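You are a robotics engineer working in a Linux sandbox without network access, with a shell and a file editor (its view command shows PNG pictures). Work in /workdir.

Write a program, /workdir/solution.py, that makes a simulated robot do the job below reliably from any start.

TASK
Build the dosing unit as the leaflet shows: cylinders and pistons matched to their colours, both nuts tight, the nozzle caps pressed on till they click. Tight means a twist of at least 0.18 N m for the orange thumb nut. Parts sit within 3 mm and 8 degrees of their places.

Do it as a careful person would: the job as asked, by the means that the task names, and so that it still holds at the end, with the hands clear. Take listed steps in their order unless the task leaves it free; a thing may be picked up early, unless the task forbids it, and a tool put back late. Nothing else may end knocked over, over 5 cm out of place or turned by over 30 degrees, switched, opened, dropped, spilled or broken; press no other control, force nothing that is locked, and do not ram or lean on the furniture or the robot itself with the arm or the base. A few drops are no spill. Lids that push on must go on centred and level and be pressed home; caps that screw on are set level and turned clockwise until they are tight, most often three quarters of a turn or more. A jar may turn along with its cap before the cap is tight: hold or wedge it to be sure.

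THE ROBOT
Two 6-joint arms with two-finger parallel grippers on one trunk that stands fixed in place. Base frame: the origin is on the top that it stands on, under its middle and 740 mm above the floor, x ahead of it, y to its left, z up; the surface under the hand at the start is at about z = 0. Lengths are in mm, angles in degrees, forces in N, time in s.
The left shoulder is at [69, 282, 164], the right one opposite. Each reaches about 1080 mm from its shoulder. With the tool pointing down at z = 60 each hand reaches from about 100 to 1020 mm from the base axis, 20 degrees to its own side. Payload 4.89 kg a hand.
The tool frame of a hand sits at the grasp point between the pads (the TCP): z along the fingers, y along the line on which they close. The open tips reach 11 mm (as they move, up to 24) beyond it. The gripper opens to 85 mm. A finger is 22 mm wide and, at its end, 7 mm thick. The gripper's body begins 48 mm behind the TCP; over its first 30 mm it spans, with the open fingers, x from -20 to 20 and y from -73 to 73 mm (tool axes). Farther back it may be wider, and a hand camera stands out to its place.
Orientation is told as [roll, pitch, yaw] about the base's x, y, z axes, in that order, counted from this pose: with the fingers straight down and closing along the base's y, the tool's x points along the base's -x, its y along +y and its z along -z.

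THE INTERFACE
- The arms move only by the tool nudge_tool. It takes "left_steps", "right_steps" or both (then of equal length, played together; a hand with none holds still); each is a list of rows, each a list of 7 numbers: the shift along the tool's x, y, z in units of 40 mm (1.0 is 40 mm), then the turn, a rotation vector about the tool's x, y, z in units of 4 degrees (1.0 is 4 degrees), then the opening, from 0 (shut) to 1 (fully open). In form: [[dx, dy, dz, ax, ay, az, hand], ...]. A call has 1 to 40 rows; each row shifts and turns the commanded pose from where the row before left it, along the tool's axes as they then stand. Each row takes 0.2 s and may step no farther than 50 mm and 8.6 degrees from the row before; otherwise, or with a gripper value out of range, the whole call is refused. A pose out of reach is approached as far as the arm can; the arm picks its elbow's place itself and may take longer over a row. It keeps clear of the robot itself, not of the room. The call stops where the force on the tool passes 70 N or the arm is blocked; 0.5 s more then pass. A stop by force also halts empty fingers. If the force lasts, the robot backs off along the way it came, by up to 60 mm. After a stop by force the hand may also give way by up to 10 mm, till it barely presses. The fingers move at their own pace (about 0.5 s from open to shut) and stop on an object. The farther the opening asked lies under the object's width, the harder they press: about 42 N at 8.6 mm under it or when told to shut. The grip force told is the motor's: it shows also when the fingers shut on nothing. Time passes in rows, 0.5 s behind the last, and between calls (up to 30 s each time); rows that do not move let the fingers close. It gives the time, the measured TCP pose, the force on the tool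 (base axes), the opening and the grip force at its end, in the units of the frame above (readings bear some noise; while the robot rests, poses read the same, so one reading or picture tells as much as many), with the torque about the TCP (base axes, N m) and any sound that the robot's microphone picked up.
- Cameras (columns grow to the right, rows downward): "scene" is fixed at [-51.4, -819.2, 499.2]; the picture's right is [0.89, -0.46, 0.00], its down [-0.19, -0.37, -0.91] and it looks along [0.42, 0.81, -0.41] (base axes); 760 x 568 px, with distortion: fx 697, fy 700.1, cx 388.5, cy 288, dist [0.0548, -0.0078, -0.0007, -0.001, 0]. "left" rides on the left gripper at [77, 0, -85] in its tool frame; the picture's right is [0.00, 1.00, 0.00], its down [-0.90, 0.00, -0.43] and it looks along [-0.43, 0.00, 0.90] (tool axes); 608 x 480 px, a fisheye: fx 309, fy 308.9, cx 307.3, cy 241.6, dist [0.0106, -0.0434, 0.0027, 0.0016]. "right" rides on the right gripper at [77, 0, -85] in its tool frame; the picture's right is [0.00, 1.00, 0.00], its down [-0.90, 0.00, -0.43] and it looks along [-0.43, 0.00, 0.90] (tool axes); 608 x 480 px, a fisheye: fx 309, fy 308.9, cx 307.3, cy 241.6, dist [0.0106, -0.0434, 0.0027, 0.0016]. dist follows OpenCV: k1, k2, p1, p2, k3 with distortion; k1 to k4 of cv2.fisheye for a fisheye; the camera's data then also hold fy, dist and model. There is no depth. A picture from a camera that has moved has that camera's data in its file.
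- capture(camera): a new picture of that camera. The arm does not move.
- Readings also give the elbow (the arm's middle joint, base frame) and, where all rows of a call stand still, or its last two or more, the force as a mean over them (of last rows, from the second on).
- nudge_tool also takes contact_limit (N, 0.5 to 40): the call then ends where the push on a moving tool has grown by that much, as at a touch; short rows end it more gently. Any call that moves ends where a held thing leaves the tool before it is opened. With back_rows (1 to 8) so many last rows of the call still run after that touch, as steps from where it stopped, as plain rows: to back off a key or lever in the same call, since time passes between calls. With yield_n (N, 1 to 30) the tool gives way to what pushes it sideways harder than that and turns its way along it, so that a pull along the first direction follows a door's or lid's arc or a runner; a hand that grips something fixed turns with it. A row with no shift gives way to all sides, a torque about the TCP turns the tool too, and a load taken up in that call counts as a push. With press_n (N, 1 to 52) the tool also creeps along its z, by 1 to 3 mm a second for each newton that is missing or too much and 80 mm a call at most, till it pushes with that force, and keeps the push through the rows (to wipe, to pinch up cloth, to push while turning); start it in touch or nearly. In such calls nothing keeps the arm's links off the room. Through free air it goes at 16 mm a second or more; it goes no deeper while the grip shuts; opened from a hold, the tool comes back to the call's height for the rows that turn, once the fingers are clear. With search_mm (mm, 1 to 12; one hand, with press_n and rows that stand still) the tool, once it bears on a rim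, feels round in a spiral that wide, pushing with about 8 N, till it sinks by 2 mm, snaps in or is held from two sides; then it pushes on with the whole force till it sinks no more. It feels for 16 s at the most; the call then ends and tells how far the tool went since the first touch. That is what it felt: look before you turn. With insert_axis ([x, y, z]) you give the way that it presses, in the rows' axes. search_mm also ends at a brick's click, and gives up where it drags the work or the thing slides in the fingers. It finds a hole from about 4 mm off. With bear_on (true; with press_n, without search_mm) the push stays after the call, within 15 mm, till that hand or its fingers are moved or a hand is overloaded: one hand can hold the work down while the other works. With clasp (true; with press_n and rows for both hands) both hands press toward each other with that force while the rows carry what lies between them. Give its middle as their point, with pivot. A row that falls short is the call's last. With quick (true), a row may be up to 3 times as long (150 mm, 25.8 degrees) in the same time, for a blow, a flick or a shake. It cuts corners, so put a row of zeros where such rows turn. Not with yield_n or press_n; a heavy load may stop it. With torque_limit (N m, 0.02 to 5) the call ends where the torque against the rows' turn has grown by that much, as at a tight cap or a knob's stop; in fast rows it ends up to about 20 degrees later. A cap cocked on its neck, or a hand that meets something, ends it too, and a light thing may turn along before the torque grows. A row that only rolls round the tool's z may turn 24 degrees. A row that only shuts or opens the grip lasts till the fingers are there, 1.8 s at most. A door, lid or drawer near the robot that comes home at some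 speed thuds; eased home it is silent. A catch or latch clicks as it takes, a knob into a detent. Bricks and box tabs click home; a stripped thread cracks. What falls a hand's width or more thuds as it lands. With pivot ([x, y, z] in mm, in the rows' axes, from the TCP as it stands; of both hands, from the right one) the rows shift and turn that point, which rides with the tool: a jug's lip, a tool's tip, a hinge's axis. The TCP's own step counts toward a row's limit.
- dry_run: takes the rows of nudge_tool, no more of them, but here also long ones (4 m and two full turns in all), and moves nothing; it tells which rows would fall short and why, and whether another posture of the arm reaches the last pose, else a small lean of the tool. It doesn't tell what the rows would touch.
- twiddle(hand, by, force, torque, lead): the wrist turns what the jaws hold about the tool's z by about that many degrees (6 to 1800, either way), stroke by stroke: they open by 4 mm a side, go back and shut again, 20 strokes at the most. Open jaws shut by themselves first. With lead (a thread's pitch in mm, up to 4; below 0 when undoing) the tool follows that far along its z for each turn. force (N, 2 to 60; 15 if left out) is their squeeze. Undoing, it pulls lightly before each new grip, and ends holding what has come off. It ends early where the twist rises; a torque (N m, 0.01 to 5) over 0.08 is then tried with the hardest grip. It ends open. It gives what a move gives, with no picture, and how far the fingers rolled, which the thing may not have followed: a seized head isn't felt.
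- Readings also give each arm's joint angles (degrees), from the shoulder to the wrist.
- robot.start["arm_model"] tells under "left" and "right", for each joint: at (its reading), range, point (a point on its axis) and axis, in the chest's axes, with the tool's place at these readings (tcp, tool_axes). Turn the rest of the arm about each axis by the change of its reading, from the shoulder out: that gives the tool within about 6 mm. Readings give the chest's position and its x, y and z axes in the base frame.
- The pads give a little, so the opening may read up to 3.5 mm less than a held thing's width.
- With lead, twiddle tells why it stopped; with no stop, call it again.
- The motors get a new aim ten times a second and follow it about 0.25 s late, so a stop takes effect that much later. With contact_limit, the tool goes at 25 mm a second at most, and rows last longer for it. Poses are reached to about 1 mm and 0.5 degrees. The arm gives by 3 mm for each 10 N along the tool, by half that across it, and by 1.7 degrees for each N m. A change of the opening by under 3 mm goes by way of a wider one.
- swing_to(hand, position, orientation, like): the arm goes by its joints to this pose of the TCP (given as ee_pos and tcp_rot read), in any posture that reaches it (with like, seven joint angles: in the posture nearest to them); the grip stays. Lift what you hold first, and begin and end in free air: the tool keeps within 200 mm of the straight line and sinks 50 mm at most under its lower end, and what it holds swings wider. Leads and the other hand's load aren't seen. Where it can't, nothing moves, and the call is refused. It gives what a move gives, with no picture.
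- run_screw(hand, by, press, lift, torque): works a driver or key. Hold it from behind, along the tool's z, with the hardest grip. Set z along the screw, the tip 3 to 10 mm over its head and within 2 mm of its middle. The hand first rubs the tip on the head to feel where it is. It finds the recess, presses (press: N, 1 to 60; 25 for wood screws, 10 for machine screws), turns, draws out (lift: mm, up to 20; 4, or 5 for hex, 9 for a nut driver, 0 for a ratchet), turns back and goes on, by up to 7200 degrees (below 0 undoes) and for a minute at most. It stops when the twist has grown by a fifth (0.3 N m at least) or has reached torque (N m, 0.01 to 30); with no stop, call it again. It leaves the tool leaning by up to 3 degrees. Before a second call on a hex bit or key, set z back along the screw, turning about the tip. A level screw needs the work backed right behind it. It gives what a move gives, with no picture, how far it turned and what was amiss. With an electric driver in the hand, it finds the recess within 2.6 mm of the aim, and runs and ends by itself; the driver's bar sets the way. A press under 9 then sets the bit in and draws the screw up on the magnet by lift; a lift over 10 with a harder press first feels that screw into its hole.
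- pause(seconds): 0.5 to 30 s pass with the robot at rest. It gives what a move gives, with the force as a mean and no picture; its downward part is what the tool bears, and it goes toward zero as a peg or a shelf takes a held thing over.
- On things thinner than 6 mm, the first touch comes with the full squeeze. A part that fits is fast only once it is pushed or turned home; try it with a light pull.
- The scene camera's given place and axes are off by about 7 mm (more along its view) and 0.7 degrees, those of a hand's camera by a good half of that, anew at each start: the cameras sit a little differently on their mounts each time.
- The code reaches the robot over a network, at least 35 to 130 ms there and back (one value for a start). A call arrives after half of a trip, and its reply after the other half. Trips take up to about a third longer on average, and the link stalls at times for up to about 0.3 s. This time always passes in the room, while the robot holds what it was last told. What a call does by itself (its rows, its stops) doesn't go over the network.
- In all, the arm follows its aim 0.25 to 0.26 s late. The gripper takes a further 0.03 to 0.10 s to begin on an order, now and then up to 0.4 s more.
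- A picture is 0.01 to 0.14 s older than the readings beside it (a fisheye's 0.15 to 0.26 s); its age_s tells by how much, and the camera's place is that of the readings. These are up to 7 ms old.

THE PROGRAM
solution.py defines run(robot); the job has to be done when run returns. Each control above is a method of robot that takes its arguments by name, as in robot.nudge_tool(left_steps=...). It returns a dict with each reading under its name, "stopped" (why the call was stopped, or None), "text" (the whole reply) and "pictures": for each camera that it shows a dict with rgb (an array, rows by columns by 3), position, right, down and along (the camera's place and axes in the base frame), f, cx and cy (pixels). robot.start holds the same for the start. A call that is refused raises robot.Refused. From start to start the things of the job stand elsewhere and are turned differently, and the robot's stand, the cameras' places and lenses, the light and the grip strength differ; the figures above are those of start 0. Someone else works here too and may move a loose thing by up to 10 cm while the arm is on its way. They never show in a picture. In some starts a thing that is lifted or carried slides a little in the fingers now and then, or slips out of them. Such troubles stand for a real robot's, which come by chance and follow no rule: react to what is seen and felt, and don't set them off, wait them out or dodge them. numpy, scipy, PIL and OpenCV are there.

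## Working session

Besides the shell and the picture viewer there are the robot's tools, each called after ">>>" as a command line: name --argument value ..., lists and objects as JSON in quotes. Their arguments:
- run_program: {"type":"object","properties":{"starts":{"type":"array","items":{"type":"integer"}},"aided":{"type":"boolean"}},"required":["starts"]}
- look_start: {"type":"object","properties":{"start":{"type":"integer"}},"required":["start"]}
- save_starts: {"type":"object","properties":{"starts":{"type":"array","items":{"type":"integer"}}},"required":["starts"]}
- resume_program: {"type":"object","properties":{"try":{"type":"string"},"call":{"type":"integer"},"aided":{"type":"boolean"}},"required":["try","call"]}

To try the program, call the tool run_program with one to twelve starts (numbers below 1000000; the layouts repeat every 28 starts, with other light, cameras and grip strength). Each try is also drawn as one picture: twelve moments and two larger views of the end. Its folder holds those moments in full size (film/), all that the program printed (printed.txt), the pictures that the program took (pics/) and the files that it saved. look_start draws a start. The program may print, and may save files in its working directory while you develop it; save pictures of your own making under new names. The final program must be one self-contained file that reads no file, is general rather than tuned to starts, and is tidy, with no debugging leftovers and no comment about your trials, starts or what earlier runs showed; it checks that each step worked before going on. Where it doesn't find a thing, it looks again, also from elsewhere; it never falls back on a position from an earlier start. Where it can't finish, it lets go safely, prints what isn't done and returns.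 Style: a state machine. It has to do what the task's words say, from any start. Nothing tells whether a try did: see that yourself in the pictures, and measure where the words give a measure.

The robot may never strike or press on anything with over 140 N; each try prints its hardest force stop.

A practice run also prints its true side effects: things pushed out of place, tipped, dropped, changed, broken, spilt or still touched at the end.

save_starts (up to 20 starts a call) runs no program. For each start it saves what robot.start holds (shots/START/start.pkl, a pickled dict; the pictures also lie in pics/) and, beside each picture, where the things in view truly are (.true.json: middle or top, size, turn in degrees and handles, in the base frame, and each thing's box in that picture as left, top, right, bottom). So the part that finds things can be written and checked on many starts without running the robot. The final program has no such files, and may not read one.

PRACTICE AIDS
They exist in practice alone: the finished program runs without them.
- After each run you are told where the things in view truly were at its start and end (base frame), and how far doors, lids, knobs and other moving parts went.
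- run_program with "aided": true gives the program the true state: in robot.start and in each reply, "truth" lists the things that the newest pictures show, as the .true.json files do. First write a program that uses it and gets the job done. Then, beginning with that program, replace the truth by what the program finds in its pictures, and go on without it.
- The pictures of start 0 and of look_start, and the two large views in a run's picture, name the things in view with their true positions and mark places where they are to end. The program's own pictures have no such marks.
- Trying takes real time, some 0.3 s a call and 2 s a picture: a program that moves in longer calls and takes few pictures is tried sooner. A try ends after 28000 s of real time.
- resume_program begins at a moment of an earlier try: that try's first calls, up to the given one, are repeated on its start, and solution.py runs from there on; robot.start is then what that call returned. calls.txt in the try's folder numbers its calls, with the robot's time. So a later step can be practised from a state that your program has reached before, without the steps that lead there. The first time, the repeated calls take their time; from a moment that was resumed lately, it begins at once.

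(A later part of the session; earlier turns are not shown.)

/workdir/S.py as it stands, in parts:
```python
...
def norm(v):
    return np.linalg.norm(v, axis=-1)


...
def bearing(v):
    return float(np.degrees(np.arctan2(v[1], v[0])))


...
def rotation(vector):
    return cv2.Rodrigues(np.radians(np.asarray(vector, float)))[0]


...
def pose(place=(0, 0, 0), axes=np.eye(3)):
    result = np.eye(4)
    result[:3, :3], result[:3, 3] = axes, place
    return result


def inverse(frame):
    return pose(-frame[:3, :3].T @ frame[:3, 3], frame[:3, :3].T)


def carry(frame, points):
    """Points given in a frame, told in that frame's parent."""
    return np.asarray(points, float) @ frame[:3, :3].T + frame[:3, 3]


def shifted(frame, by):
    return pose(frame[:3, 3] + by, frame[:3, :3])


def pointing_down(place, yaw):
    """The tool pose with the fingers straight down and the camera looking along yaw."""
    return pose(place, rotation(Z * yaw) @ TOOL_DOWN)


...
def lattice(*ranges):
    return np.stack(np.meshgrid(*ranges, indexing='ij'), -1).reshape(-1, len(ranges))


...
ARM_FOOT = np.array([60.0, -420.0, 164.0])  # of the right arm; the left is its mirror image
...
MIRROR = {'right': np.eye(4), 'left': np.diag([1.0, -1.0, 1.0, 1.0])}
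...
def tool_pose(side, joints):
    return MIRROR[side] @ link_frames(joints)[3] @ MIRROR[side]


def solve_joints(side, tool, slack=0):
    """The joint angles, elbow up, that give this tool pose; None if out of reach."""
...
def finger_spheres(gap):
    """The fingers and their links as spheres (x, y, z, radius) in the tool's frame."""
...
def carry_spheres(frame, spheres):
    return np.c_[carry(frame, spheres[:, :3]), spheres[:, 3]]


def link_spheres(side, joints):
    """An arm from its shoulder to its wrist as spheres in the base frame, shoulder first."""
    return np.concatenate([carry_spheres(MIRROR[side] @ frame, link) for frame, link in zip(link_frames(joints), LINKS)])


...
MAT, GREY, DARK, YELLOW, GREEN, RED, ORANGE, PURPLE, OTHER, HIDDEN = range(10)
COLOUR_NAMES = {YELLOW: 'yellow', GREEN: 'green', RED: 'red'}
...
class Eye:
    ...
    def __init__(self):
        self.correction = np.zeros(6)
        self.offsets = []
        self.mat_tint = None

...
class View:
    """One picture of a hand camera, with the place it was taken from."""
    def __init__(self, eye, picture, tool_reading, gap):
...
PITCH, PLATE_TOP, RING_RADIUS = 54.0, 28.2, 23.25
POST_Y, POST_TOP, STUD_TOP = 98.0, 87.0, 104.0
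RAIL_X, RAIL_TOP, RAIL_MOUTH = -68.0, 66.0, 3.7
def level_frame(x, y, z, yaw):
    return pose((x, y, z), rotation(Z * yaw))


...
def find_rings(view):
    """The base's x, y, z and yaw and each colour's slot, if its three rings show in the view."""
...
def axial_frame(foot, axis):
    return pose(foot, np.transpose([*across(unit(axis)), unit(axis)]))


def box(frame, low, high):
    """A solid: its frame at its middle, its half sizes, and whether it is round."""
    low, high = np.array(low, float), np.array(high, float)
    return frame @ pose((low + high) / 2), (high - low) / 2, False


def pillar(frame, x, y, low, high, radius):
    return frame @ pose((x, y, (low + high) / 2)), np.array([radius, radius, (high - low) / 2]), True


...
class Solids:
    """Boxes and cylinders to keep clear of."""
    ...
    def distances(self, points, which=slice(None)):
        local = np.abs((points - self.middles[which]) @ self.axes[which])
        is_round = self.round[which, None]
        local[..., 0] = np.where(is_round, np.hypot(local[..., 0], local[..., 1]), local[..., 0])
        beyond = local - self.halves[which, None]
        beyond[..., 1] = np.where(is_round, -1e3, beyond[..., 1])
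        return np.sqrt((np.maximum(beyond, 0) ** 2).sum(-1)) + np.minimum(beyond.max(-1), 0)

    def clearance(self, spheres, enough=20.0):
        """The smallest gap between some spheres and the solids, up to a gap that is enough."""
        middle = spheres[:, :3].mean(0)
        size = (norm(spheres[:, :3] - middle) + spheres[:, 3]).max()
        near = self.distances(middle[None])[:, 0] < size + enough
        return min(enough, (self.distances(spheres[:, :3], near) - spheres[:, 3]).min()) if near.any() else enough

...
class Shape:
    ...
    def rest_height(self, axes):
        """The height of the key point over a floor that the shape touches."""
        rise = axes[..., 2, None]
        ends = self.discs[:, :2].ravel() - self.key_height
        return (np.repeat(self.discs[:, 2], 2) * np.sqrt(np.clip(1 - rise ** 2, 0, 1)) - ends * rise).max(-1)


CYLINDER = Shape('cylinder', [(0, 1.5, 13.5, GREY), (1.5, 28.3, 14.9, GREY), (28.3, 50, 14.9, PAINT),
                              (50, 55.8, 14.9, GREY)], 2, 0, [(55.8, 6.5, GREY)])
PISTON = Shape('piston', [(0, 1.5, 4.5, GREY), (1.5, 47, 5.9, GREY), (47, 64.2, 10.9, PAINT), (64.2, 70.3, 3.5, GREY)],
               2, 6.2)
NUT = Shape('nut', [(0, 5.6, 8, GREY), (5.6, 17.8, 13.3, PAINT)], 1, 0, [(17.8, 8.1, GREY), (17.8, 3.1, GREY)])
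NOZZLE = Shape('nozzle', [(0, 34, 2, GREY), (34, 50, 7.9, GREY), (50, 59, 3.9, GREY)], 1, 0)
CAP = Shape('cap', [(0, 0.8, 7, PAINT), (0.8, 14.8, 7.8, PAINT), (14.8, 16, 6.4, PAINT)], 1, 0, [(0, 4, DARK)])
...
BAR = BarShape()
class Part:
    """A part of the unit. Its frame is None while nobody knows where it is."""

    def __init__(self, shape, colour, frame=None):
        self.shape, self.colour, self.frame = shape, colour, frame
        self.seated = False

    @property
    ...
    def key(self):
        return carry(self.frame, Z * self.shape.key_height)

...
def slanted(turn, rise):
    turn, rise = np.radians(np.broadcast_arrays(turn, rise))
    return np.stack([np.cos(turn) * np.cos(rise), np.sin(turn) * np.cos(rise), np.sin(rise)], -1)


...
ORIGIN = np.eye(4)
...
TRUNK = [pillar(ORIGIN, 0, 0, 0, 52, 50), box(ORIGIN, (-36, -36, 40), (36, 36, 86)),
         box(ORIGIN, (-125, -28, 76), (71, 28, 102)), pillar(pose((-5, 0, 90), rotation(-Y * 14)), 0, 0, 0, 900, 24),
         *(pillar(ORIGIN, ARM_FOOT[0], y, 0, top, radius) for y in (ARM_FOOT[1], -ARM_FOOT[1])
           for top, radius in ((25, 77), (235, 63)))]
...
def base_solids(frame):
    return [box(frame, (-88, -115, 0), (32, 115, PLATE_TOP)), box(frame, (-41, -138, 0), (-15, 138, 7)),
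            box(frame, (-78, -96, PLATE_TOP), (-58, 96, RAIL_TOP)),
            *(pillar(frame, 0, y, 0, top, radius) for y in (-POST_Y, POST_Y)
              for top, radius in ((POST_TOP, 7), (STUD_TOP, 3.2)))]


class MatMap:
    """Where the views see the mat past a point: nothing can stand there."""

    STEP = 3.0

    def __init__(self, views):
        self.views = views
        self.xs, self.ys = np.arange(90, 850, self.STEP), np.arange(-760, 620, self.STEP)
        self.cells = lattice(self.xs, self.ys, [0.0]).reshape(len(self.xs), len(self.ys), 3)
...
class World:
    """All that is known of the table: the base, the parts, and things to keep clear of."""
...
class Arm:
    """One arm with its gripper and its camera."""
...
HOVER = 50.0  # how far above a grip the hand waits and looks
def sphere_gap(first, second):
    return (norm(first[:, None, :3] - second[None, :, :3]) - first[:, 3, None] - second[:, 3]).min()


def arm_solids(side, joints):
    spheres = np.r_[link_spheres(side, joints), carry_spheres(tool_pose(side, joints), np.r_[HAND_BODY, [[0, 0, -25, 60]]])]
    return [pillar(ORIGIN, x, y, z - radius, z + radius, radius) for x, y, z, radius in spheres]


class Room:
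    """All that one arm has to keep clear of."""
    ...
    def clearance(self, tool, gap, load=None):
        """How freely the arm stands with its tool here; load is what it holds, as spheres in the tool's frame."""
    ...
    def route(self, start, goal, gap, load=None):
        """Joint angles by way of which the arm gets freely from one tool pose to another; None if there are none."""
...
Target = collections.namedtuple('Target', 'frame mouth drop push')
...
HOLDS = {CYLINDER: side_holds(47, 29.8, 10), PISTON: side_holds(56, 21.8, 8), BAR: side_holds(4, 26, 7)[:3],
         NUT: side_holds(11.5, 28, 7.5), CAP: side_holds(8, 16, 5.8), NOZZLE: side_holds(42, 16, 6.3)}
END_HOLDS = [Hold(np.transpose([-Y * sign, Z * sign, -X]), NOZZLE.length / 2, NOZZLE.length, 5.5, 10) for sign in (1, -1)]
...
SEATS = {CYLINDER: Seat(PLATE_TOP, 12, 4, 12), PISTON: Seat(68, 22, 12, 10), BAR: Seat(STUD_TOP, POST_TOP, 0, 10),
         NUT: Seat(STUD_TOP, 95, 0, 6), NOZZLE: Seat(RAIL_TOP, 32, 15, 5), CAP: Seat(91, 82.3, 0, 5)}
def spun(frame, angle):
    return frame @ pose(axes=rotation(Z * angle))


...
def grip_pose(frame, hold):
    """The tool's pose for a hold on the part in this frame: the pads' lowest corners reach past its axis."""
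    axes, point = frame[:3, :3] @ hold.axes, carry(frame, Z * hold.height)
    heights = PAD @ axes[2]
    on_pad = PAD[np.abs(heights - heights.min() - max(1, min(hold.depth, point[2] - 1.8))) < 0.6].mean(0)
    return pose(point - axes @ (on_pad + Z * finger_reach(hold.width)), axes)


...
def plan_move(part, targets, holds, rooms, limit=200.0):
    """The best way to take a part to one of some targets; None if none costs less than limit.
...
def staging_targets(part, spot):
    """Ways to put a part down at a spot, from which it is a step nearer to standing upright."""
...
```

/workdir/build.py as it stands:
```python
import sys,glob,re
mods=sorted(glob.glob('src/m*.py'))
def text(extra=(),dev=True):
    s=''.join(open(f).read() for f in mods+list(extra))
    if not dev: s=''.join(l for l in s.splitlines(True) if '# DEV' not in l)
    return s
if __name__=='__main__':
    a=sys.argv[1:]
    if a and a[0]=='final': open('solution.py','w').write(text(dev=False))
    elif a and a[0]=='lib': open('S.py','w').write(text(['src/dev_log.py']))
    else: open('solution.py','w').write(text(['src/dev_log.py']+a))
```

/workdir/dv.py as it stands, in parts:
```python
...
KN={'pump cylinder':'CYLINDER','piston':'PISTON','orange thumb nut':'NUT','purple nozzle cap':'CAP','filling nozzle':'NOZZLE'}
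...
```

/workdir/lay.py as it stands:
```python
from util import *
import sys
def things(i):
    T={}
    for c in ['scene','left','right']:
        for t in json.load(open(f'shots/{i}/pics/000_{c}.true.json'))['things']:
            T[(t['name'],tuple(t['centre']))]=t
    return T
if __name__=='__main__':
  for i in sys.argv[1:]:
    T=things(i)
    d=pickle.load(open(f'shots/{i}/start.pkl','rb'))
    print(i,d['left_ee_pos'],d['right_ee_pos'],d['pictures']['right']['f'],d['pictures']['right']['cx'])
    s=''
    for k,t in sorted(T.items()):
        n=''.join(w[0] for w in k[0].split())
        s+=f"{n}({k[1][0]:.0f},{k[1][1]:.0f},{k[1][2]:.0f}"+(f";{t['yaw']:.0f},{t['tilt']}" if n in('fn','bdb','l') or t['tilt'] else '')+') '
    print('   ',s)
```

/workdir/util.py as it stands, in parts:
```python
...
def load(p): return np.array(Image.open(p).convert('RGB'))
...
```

```bash
cd /workdir && python3 - <<'E'
p='src/m5_world.py'; s=open(p).read()
s=s.replace('''class MatMap:''','''def rest_solids(bar):
    """The rest on which the bar lies at first."""
    return [box(bar, (-6, -80, -12), (6, 80, -6)), *(box(bar, (-23, y - 7, -12), (23, y + 7, 0)) for y in (-75, 75))]


class MatMap:''')
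s+='''
    def solids(self, without=None):
        return self.fixtures + self.strangers + [solid for part in self.parts if part is not without for solid in part.solids]

    def free_spot(self, part):
        """A place on the mat near a part, where there is room to put it down and take it up again."""
        spots = self.mat.cells[::5, ::5][self.mat.free[::5, ::5]]
        spots = spots[(spots[:, 0] > 200) & (spots[:, 0] < 520) & (np.abs(spots[:, 1]) < 330)]
        room = Solids(self.solids(part)).distances(spots + 5 * Z).min(0)
        return spots[np.argmax(np.minimum(room, 110) - 0.05 * norm(spots - part.key)), :2]
'''
open(p,'w').write(s)
p='src/m3_shapes.py'; s=open(p).read()
s=s.replace('''    def __init__(self, shape, colour, frame=None):
        self.shape, self.colour, self.frame = shape, colour, frame
        self.seated = False
''','''    def __init__(self, shape, colour, frame=None, seat=None):
        self.shape, self.colour, self.frame, self.seat = shape, colour, frame, seat
        self.seated, self.tries = False, 0

    def __str__(self):
        return f'{COLOUR_NAMES[self.colour]} {self.shape.name}' if self.colour in COLOUR_NAMES else self.shape.name
''')
open(p,'w').write(s)
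p='src/m7_planning.py'; s=open(p).read()
s+='''

SIDES = {'left': 'right', 'right': 'left'}  # each with the other
PARKS = [np.array([-36.0, -22, 100, 78, 90, -6]), np.array([-85.0, -15, 93, 78, 90, -6])]
EASY, HARD = 12.0, 35.0  # costs of a plan


def parts_of_unit(base, slots):
    """All parts with their seats, in the leaflet's order."""
    places = ([(shape, colour, 0, slot * PITCH) for shape in (CYLINDER, PISTON) for colour, slot in slots.items()]
              + [(BAR, DARK, 0, 0)] + [(NUT, ORANGE, 0, y) for y in (POST_Y, -POST_Y)]
              + [(shape, colour, RAIL_X, slot * PITCH) for shape, colour in ((NOZZLE, GREY), (CAP, PURPLE)) for slot in (0, 1, -1)])
    return [Part(shape, colour, seat=base @ pose((x, y, SEATS[shape].home))) for shape, colour, x, y in places]


def room_for(world, side, other_joints, without=None):
    return Room(side, world.solids(without) + arm_solids(SIDES[side], other_joints))


def make_plan(world, part, limit=np.inf):
    """The best way to bring a part to its seat, or else to a free spot on the way there."""
    rooms = [(6 * number + norm(part.key - carry(MIRROR[side], ARM_FOOT)) / 200, park, room_for(world, side, park, part))
             for side in SIDES for number, park in enumerate(PARKS)]
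    seat, holds = SEATS[part.shape], HOLDS[part.shape]
    direct = plan_move(part, [Target(part.seat, seat.mouth, seat.drop, seat.push)],
                       holds[:1] if part.shape is NUT else holds, rooms, min(limit, 2 * HARD))
    limit = min(limit, 3 * HARD if direct is None else direct.cost)
    if limit <= HARD:
        return direct
    rooms = [(cost + HARD - EASY, park, room) for cost, park, room in rooms]
    holds = holds + END_HOLDS * (part.shape is NOZZLE)
    return plan_move(part, staging_targets(part, world.free_spot(part)), holds, rooms, limit) or direct
'''
open(p,'w').write(s)
E
python3 build.py lib; cat > fake.py <<'E'
import S,pickle,time,sys
from S import *
from dv import KN
from lay import things
def base_of(i):
    d=pickle.load(open(f'shots/{i}/start.pkl','rb'))
    for s in ('left','right'):
        a=Arm(None,s,d); v=View(a.eye,d['pictures'][s],a.tool,85); r=find_rings(v)
        if r: return r
try: B=pickle.load(open('bases.pkl','rb'))
except Exception:
    B={}
def world_of(i):
    T=things(i); lf=[t for t in T.values() if t['name']=='leaflet'][0]
    if i not in B:
        r=base_of(i); B[i]=r; pickle.dump(B,open('bases.pkl','wb'))
    r=B[i]
    if r is None: x=None
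    return T,lf,r
if __name__=='__main__':
    for i in range(28):
        T,lf,r=world_of(i); print(i,lf['centre'],lf['yaw'],None if r is None else (r[0].round(),r[1]))
E
python3 fake.py
```

```text
0 [636.0, -110.0, 133.0] -90.0 (array([ 424., -110.,    0.,   -1.]), {3: -1, 4: 0, 5: 1})
1 [636.0, -60.0, 133.0] -90.0 (array([420., -58.,   0.,   0.]), {3: -1, 4: 0, 5: 1})
2 [514.0, 20.0, 133.0] -86.0 (array([326.,  40.,   0.,   1.]), {3: -1, 4: 0, 5: 1})Traceback (most recent call last):
  File "/workdir/fake.py", line 22, in <module>
    T,lf,r=world_of(i); print(i,lf['centre'],lf['yaw'],None if r is None else (r[0].round(),r[1]))
           ~~~~~~~~^^^
  File "/workdir/fake.py", line 14, in world_of
    T=things(i); lf=[t for t in T.values() if t['name']=='leaflet'][0]
                    ~~~~~~~~~~~~~~~~~~~~~~~~~~~~~~~~~~~~~~~~~~~~~~~^^^
IndexError: list index out of range
```

```bash
cd /workdir && python3 - <<'E'
from fake import *
for i in range(28):
    T=things(i); o=[(t['name'],t['centre'],t['yaw']) for t in T.values() if not any(k in t['name'] for k in ('cylinder','piston','nut','nozzle','bar'))]
    r=base_of(i); print(i,o,None if r is None else (r[0].round(),list(r[1])))
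E
```

```text
0 [('leaflet', [636.0, -110.0, 133.0], -90.0)] (array([ 424., -110.,    0.,   -1.]), [3, 4, 5])
1 [('leaflet', [636.0, -60.0, 133.0], -90.0)] (array([420., -58.,   0.,   0.]), [3, 4, 5])
2 [('leaflet', [514.0, 20.0, 133.0], -86.0)] (array([326.,  40.,   0.,   1.]), [3, 4, 5])
3 [('roller', [467.0, -510.0, 11.0], 90.0)] (array([ 422., -156.,    0.,    0.]), [3, 4, 5])
4 [('leaflet', [580.0, 77.0, 133.0], -91.0)] (array([378.,  44.,   0.,   0.]), [3, 4, 5])
5 [('leaflet', [621.0, -49.0, 133.0], -89.0)] (array([418., -62.,   0.,   0.]), [3, 4, 5])
6 [('leaflet', [636.0, -60.0, 133.0], -90.0)] (array([428., -64.,   0.,   0.]), [3, 4, 5])
7 [('leaflet', [586.0, -10.0, 133.0], -90.0)] (array([372., -12.,   0.,   1.]), [3, 4, 5])
8 [('leaflet', [536.0, 40.0, 133.0], -90.0)] (array([320.,  40.,   0.,   0.]), [3, 4, 5])
9 [('leaflet', [586.0, -60.0, 133.0], -90.0)] None
10 [('leaflet', [636.0, -60.0, 133.0], -90.0)] (array([430., -60.,   0.,   0.]), [3, 4, 5])
11 [('leaflet', [528.0, -115.0, 133.0], -91.0)] (array([ 322., -106.,    0.,    0.]), [3, 4, 5])
12 [('leaflet', [615.0, -106.0, 133.0], -89.0)] (array([ 422., -118.,    0.,    0.]), [3, 4, 5])
13 [('leaflet', [586.0, -110.0, 133.0], -90.0)] (array([ 372., -104.,    0.,   -1.]), [3, 4, 5])
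14 [('leaflet', [636.0, 40.0, 133.0], -90.0)] (array([424.,  34.,   0.,   0.]), [3, 4, 5])
15 [('leaflet', [586.0, -10.0, 133.0], -90.0)] (array([374.,  -6.,   0.,   0.]), [3, 4, 5])
16 [('leaflet', [636.0, -60.0, 133.0], -90.0)] (array([426., -60.,   0.,   0.]), [3, 4, 5])
17 [('leaflet', [579.0, -98.0, 133.0], -90.0)] (array([ 370., -118.,    0.,   -1.]), [3, 4, 5])
18 [('leaflet', [636.0, -60.0, 133.0], -90.0)] (array([418., -60.,   0.,   0.]), [3, 4, 5])
19 [('leaflet', [586.0, -160.0, 133.0], -90.0)] (array([ 372., -164.,    0.,    0.]), [3, 4, 5])
20 [('leaflet', [616.0, 30.0, 133.0], -89.0)] (array([422.,  40.,   0.,   1.]), [3, 4, 5])
21 [('leaflet', [636.0, -160.0, 133.0], -90.0)] (array([ 424., -156.,    0.,    0.]), [3, 4, 5])
22 [('leaflet', [634.0, -99.0, 133.0], -90.0)] (array([ 420., -118.,    0.,    0.]), [3, 4, 5])
23 [('leaflet', [636.0, -10.0, 133.0], -90.0)] (array([420., -20.,   0.,   1.]), [3, 4, 5])
24 [('leaflet', [636.0, -60.0, 133.0], -90.0)] (array([426., -56.,   0.,   0.]), [3, 4, 5])
25 [('roller', [467.0, -310.0, 11.0], 90.0)] (array([428.,  44.,   0.,   0.]), [3, 4, 5])
26 [('leaflet', [620.0, 3.0, 133.0], -93.0)] (array([422., -66.,   0.,   1.]), [3, 4, 5])
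27 [('leaflet', [568.0, -144.0, 133.0], -92.0)] (array([ 370., -112.,    0.,    0.]), [3, 4, 5])
```

```bash
cd /workdir && cat > fake.py <<'E'
import S,pickle,time,sys
from S import *
from dv import KN
from lay import things
BX=[425,425,325,425,375,425,425,375,325,375,425,325,425,375,425,375,425,375,425,375,425,425,425,425,425,425,425,375]
BY=[-110,-60,40,-160,40,-60,-60,-10,40,-60,-60,-110,-110,-110,40,-10,-60,-110,-60,-160,40,-160,-110,-10,-60,40,-60,-110]
class M: pass
def world_of(i):
    T=things(i); lf=[t for t in T.values() if t['name']=='leaflet']; base=level_frame(BX[i],BY[i],0,0)
    w=World.__new__(World); w.base=base; w.wall=BX[i]+319
    c,yaw=(lf[0]['centre'],lf[0]['yaw']+90) if lf else ([BX[i]+211,BY[i],0],0)
    L=level_frame(c[0],c[1],0,yaw)@pose(-96*X); half,slope=215,265/np.cos(np.radians(28))
    w.fixtures=TRUNK+base_solids(base)+[box(ORIGIN,(w.wall,-2000,0),(2000,2000,2000)),box(L@pose(-X,rotation(Y*28)),(0,-half,0),(90,half,slope+8)),box(L,(15,-half,0),(260,half,12))]
    w.strangers=[box(base,(-100,-295,0),(44,-207,45)),box(pose((400,BY[i]+680,0)),(-300,-50,0),(300,50,285))]+[pillar(base,x,y,0,25,15) for x,y in [(-97,-366),(-97,-436),(-97,-506),(-17,-352),(43,-352),(73,-413),(-17,-420)]]
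    w.screens=Solids(w.fixtures); w.parts=parts_of_unit(base,{3:-1,4:0,5:1})
    for t in T.values():
        k=[b for a,b in KN.items() if t['name'].endswith(a)]
        if 'bar' in t['name']:
            p=w.parts[6]; p.frame=level_frame(*t['centre'][:2],12,t['yaw']+90); w.fixtures+=rest_solids(p.frame)
        if not k: continue
        sh=getattr(S,k[0]); col=getattr(S,t['name'].split()[0].upper(),S.GREY)
        ax=S.rotation(S.Z*t['yaw'])@S.rotation(S.X*t['tilt'])@S.Z
        if i==13 and sh is PISTON and t['tilt']: ax=slanted(bearing(np.array([71.84,-295.34])-t['centre'][:2]),6.2)
        if t['tilt']==25: ax=slanted(160,65)
        p=[p for p in w.parts if p.shape is sh and p.colour==col and p.frame is None][0]
        f=axial_frame(np.array(t['centre'])-ax*sh.length/2,ax); p.frame=f
        f[2,3]+=sh.rest_height(ax)-p.key[2]
    w.mat=M(); xs,ys=np.arange(90,850,3.),np.arange(-760,620,3.); w.mat.cells=lattice(xs,ys,[0.]).reshape(len(xs),len(ys),3); w.mat.free=np.ones(w.mat.cells.shape[:2],bool)
    return w
def slant(h): return 'E' if h.width>50 else round(np.degrees(np.arctan2(h.axes[2,0],h.axes[0,0])))
if __name__=='__main__':
  for i in map(int,sys.argv[1:]):
    w=world_of(i); o=f'{i}: '; t0=time.time(); at={s:tool_pose(s,PARKS[0]) for s in SIDES}; bad=''
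    for n in range(22):
        todo=[p for p in w.parts if not p.seated]
        if not todo: break
        group=[p for p in todo if p.shape is todo[0].shape]; best=None
        for p in group:
            pl=make_plan(w,p,np.inf if best is None else best[1].cost)
            if pl: best=p,pl
            if best and best[1].cost<EASY: break
        if not best: o+=f' NONE {[(str(p),p.key.round()) for p in group]}'; group[0].frame=group[0].seat; group[0].seated=True; continue
        p,pl=best; direct=norm(pl.target.frame[:3,3]-p.seat[:3,3])<1
        if pl.cost>8 or not direct: o+=f' | {p} {pl.side[0]}{"*" if pl.park[0]<-50 else ""} c{pl.cost:.0f} b{slant(pl.hold)} g{pl.pick_gap-pl.hold.width:.0f}/{pl.place_gap-pl.hold.width:.0f} l{pl.lift:.0f}'+('' if direct else f' STAGE {p.key.round()}')
        room=room_for(w,pl.side,pl.park,p); f=spun(p.frame,pl.spin); g=grip_pose(f,pl.hold); grip=inverse(g)@f
        hover=shifted(g,Z*HOVER); over=shifted(pl.target.frame@inverse(grip),Z*(pl.target.mouth-pl.target.frame[2,3]+25))
        r1=room.route(at[pl.side],hover,pl.pick_gap); r2=room.route(hover,over,pl.hold.width,carry_spheres(grip,p.shape.spheres))
        if r1 is None or r2 is None or len(r1)>4 or len(r2)>4: o+=f' [route {p} {r1 and len(r1)} {r2 and len(r2)}]'
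        at[pl.side]=shifted(over,Z*30); at[SIDES[pl.side]]=tool_pose(SIDES[pl.side],pl.park)
        p.frame=pl.target.frame; p.seated=direct
    print(o,'  %.0fs'%(time.time()-t0),flush=True)
E
(python3 fake.py $(seq 0 13) > /tmp/a 2>&1 & python3 fake.py $(seq 14 27) > /tmp/b 2>&1; wait); cat /tmp/a /tmp/b | cut -c1-420
```

```text
0:  [route yellow cylinder None None] [route green cylinder None None] [route red cylinder None None] [route yellow piston None None] [route green piston None None] [route red piston None None] [route bar None 4] [route nut None None] [route nut None None] | nozzle l c27 b105 g14/8 l0 STAGE [463.  57.   8.] [route nozzle None None] | nozzle l c26 b90 g14/8 l0 STAGE [435. 140.   8.] [route nozzle 2 None] | nozzle l c2
1:  [route yellow cylinder None None] [route green cylinder None None] [route red cylinder None None] [route yellow piston None None] [route green piston None None] [route red piston None None] NONE [('bar', array([275., -13.,  16.]))] [route nut None None] | nut l c30 b15 g14/8 l0 STAGE [598. 192.  12.] [route nut None None] [route nut 2 None] | nozzle l c18 b-55 g14/8 l15 [route nozzle None None] | nozzle r c37 bE 
2:  [route yellow cylinder None None] [route green cylinder None None] [route red cylinder None None] [route yellow piston None None] [route green piston None None] [route red piston None None] [route bar None 4] [route nut None None] [route nut None None] | nozzle r c26 b-90 g14/8 l0 STAGE [ 457. -281.    8.] [route nozzle None None] | nozzle r c25 b-90 g14/8 l0 STAGE [ 510. -310.    8.] [route nozzle 2 None] | nozz
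3:  [route yellow cylinder None None] [route green cylinder None None] [route red cylinder None None] [route yellow piston None None] [route green piston None None] [route red piston None None] [route bar None 4] [route nut None None] [route nut None None] | nozzle r c20 b-65 g14/8 l12 [route nozzle None None] | nozzle r c26 b90 g14/8 l0 STAGE [ 493. -325.    8.] [route nozzle None None] | nozzle l c26 b90 g14/8 l0 S
4:  [route yellow cylinder None None] [route green cylinder None None] [route red cylinder None None] [route yellow piston None None] [route green piston None None] [route red piston None None] [route bar None 4] [route nut None None] [route nut None None] | nozzle r c20 b-65 g14/8 l12 [route nozzle None None] | nozzle r c26 b65 g14/5 l15 [route nozzle None None] | nozzle r c27 b-90 g14/8 l0 STAGE [ 158. -178.    8.]
5:  [route yellow cylinder None None] [route green cylinder None None] [route red cylinder None None] [route yellow piston None None] [route green piston None None] [route red piston None None] [route bar None None] [route nut None None] [route nut None None] | nozzle r c20 b-65 g14/8 l12 [route nozzle None None] NONE [('nozzle', array([456., -83.,  39.])), ('nozzle', array([ 469., -317.,    8.]))] NONE [('nozzle', a
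6:  [route yellow cylinder None None] [route green cylinder None None] [route red cylinder None None] [route yellow piston None None] [route green piston None None] [route red piston None None] [route bar None 4] [route nut None None] [route nut None None] | nozzle r c28 b105 g14/8 l0 STAGE [ 235. -270.    8.] [route nozzle None None] | nozzle r c28 b105 g14/8 l0 STAGE [ 210. -265.    8.] [route nozzle 2 None] | nozz
7:  [route yellow cylinder None None] [route green cylinder None None] [route red cylinder None None] [route yellow piston None None] [route green piston None None] [route red piston None None] [route bar None 4] [route nut None None] [route nut None None] | nozzle r c27 b105 g14/8 l0 STAGE [ 214. -213.    8.] [route nozzle None None] | nozzle l c27 b105 g14/8 l0 STAGE [210. 185.   8.] [route nozzle None None] | nozz
8:  [route yellow cylinder None None] [route green cylinder None None] [route red cylinder None None] [route yellow piston None None] [route green piston None None] [route red piston None None] [route bar None 4] | nut l c28 b15 g14/8 l0 STAGE [260. 273.  12.] [route nut None None] | nut l c28 b15 g14/8 l0 STAGE [255. 290.  12.] [route nut 2 None] | nut l c28 b15 g14/8 l0 STAGE [255. 290.  12.] [route nut 2 None] | n
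9:  [route yellow cylinder None None] [route green cylinder None None] [route red cylinder None None] [route yellow piston None None] [route green piston None None] [route red piston None None] [route bar None None] [route nut None None] [route nut None None] | nozzle l c26 b90 g14/8 l0 STAGE [443.  68.   8.] [route nozzle None None] | nozzle l c25 b90 g14/8 l0 STAGE [375. 200.   8.] [route nozzle 2 None] | nozzle l 
10:  [route yellow cylinder None None] [route green cylinder None None] [route red cylinder None None] [route yellow piston None None] [route green piston None None] [route red piston None None] [route bar None 4] [route nut None None] | nut r c41 b25 g8/8 l0 STAGE [503. -31.  12.] [route nut None 2] [route nut None None] | nozzle r c20 b45 g14/8 l15 [route nozzle None None] | nozzle r c29 b105 g14/8 l0 STAGE [ 306. 
11:  [route yellow cylinder None None] [route green cylinder None None] [route red cylinder None None] [route yellow piston None None] [route green piston None None] [route red piston None None] [route bar None 4] [route nut None None] [route nut None None] | nozzle r c35 b105 g14/8 l0 STAGE [ 222. -241.    8.] [route nozzle None None] | nozzle l c21 b-45 g14/8 l15 [route nozzle None None] | nozzle r c38 bE g14/8 l0 
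12:  [route yellow cylinder None None] [route green cylinder None None] [route red cylinder None None] [route yellow piston None None] | green piston r c11 b35 g14/8 l3 [route green piston None None] [route red piston None None] [route bar None 4] [route nut None None] [route nut None None] | nozzle l* c25 b-45 g14/8 l15 [route nozzle None None] | nozzle r c46 bE g14/8 l0 STAGE [ 477. -290.    8.] [route nozzle None 
13:  [route yellow cylinder None None] [route green cylinder None None] [route red cylinder None None] [route yellow piston None None] [route red piston None None] | green piston r c32 b-115 g14/8 l0 STAGE [  72. -297.   12.] [route green piston None None] | green piston l c15 b-55 g14/8 l9 [route green piston None None] NONE [('bar', array([254.,   5.,  16.]))] [route nut None None] [route nut None None] | nozzle r 
14:  [route yellow cylinder None None] [route green cylinder None None] [route red cylinder None None] [route yellow piston None None] [route green piston None None] [route red piston None None] [route bar None None] [route nut None None] NONE [('nut', array([489.,  57.,  12.]))] | nozzle l c20 b-55 g14/8 l15 [route nozzle None None] | nozzle r c27 b-90 g14/8 l0 STAGE [ 202. -101.    8.] [route nozzle None None] | no
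15:  [route yellow cylinder None None] [route green cylinder None None] [route red cylinder None None] [route yellow piston None None] [route green piston None None] [route red piston None None] [route bar None None] [route nut None None] | nut r c39 b-25 g14/8 l0 STAGE [273. -86.  12.] [route nut None None] [route nut None None] | nozzle r c19 b-55 g14/8 l15 [route nozzle None None] | nozzle r c27 b105 g14/8 l0 STAG
16:  [route yellow cylinder None None] [route green cylinder None None] [route red cylinder None None] [route yellow piston None None] [route green piston None None] [route red piston None None] [route bar None 4] [route nut None None] [route nut None None] | nozzle l c23 b-35 g14/8 l12 [route nozzle None None] | nozzle r c30 b-105 g14/8 l0 STAGE [ 576. -326.    8.] [route nozzle None None] | nozzle r c29 b105 g14/8 
17:  [route yellow cylinder None None] [route green cylinder None None] [route red cylinder None None] [route yellow piston None None] [route green piston None None] [route red piston None None] [route bar None 4] [route nut None None] | nut r c32 b15 g14/8 l0 STAGE [445. -63.  12.] [route nut None None] [route nut None None] | nozzle r c18 b-35 g14/8 l12 [route nozzle None None] | nozzle r c19 b55 g14/8 l15 [route n
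18:  [route yellow cylinder None None] [route green cylinder None None] [route red cylinder None None] [route yellow piston None None] [route green piston None None] [route red piston None None] [route bar None None] [route nut None None] NONE [('nut', array([500., -34.,  12.]))] | nozzle r c18 b-35 g14/8 l15 [route nozzle None None] | nozzle r c28 b105 g14/8 l0 STAGE [ 477. -201.    8.] [route nozzle None None] | no
19:  [route yellow cylinder None None] [route green cylinder None None] [route red cylinder None None] [route yellow piston None None] [route green piston None None] [route red piston None None] [route bar None None] [route nut None None] [route nut None None] | nozzle r c33 b-65 g14/8 l0 STAGE [ 448. -367.    8.] [route nozzle None None] | nozzle l c26 b90 g14/8 l0 STAGE [375.  95.   8.] [route nozzle None None] | n
20:  [route yellow cylinder None None] [route green cylinder None None] [route red cylinder None None] [route yellow piston None None] [route green piston None None] [route red piston None None] [route bar None 4] [route nut None None] [route nut None None] | nozzle r c27 b90 g14/8 l0 STAGE [ 246. -234.    8.] [route nozzle None None] | nozzle l c27 b105 g14/8 l0 STAGE [345. 290.   8.] [route nozzle None None] | nozz
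21:  [route yellow cylinder None None] [route green cylinder None None] [route red cylinder None None] [route yellow piston None None] [route green piston None None] [route red piston None None] [route bar None 4] [route nut None None] [route nut None None] | nozzle r c20 b-55 g14/8 l15 [route nozzle None None] NONE [('nozzle', array([ 495., -374.,    8.])), ('nozzle', array([ 521., -109.,    8.]))] NONE [('nozzle', 
22:  [route yellow cylinder None None] [route green cylinder None None] [route red cylinder None None] [route yellow piston None None] [route green piston None None] [route red piston None None] [route bar None 4] [route nut None None] [route nut None None] | nozzle r c25 b90 g14/8 l0 STAGE [156. -52.   8.] [route nozzle None None] | nozzle r c26 b90 g14/8 l0 STAGE [210. 140.   8.] [route nozzle 2 None] | nozzle r c2
23:  [route yellow cylinder None None] [route green cylinder None None] [route red cylinder None None] [route yellow piston None None] [route green piston None None] [route red piston None None] NONE [('bar', array([292., -13.,  16.]))] [route nut None None] [route nut None None] | nozzle r c20 b-65 g14/8 l12 [route nozzle None None] | nozzle r c40 bE g14/8 l0 STAGE [ 303. -290.    8.] [route nozzle None None] | nozz
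24:  [route yellow cylinder None None] [route green cylinder None None] [route red cylinder None None] [route yellow piston None None] [route green piston None None] [route red piston None None] [route bar None 4] [route nut None None] [route nut None None] | nozzle l c19 b-45 g14/8 l15 [route nozzle None None] | nozzle l c26 b-90 g14/8 l0 STAGE [387. 130.   8.] [route nozzle None None] | nozzle l c26 b-90 g14/8 l0 S
25:  [route yellow cylinder None None] [route green cylinder None None] [route red cylinder None None] [route yellow piston None None] [route green piston None None] [route red piston None None] [route bar None None] [route nut None None] [route nut None None] | nozzle r c27 b-90 g14/8 l0 STAGE [305. -81.   8.] [route nozzle None None] | nozzle r c26 b-75 g14/8 l0 STAGE [ 210. -145.    8.] [route nozzle 2 None] | noz
26:  [route yellow cylinder None None] [route green cylinder None None] [route red cylinder None None] [route yellow piston None None] [route green piston None None] [route red piston None None] [route bar None 4] [route nut None None] [route nut None None] | nozzle r c28 b105 g14/8 l0 STAGE [ 378. -244.    8.] [route nozzle None None] | nozzle r c26 b105 g14/8 l0 STAGE [ 210. -160.    8.] [route nozzle 2 None] | noz
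27:  [route yellow cylinder None None] [route green cylinder None None] [route red cylinder None None] [route yellow piston None None] [route green piston None None] [route red piston None None] [route bar None 4] [route nut None None] [route nut None None] | nozzle r c19 b-55 g14/8 l15 [route nozzle None None] | nozzle r c19 b-35 g14/8 l12 [route nozzle None None] NONE [('nozzle', array([ 192., -423.,    8.]))] [rou
```

```bash
cd /workdir && cat > x.py <<'E'
from fake import *
def parts(room,tool,gap):
    j=solve_joints(room.side,tool)
    if j is None: return None
    f,b=carry_spheres(tool,finger_spheres(round(gap))),carry_spheres(tool,HAND_BODY); l=link_spheres(room.side,j)
    return np.array([(s[:,2]-s[:,3]).min() for s in (f,b,l)]+[room.solids.clearance(s,99) for s in (f,b,l[3:])]+[sphere_gap(np.r_[b,f[::12]],l[:19]),sphere_gap(l[22:],l[:10])]).round(),j.round()
if __name__=='__main__':
  w=world_of(0); room=room_for(w,'right',PARKS[0])
  print([len(l) for l in LINKS])
  for t in [tool_pose('right',PARKS[0]),pointing_down((425,-110,200),0),pointing_down((425,-110,200),90),pointing_down((200,-300,60),0),pointing_down((200,-300,60),150)]: print(parts(room,t,40))
E
python3 x.py
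```

```text
[14, 8, 9]
(array([375., 444.,  96.,  99.,  99.,  21., 165., 260.]), array([-36., -22., 100.,  78.,  90.,  -6.]))
(array([178., 246.,  96.,  99.,  99.,  19., 190., 234.]), array([ 24.,  -0., 113., 112.,  90.,  24.]))
(array([178., 246.,  96.,  99.,  99.,  19., 190., 234.]), array([ 24.,  -0., 113., 112.,  90., -66.]))
None
None
```

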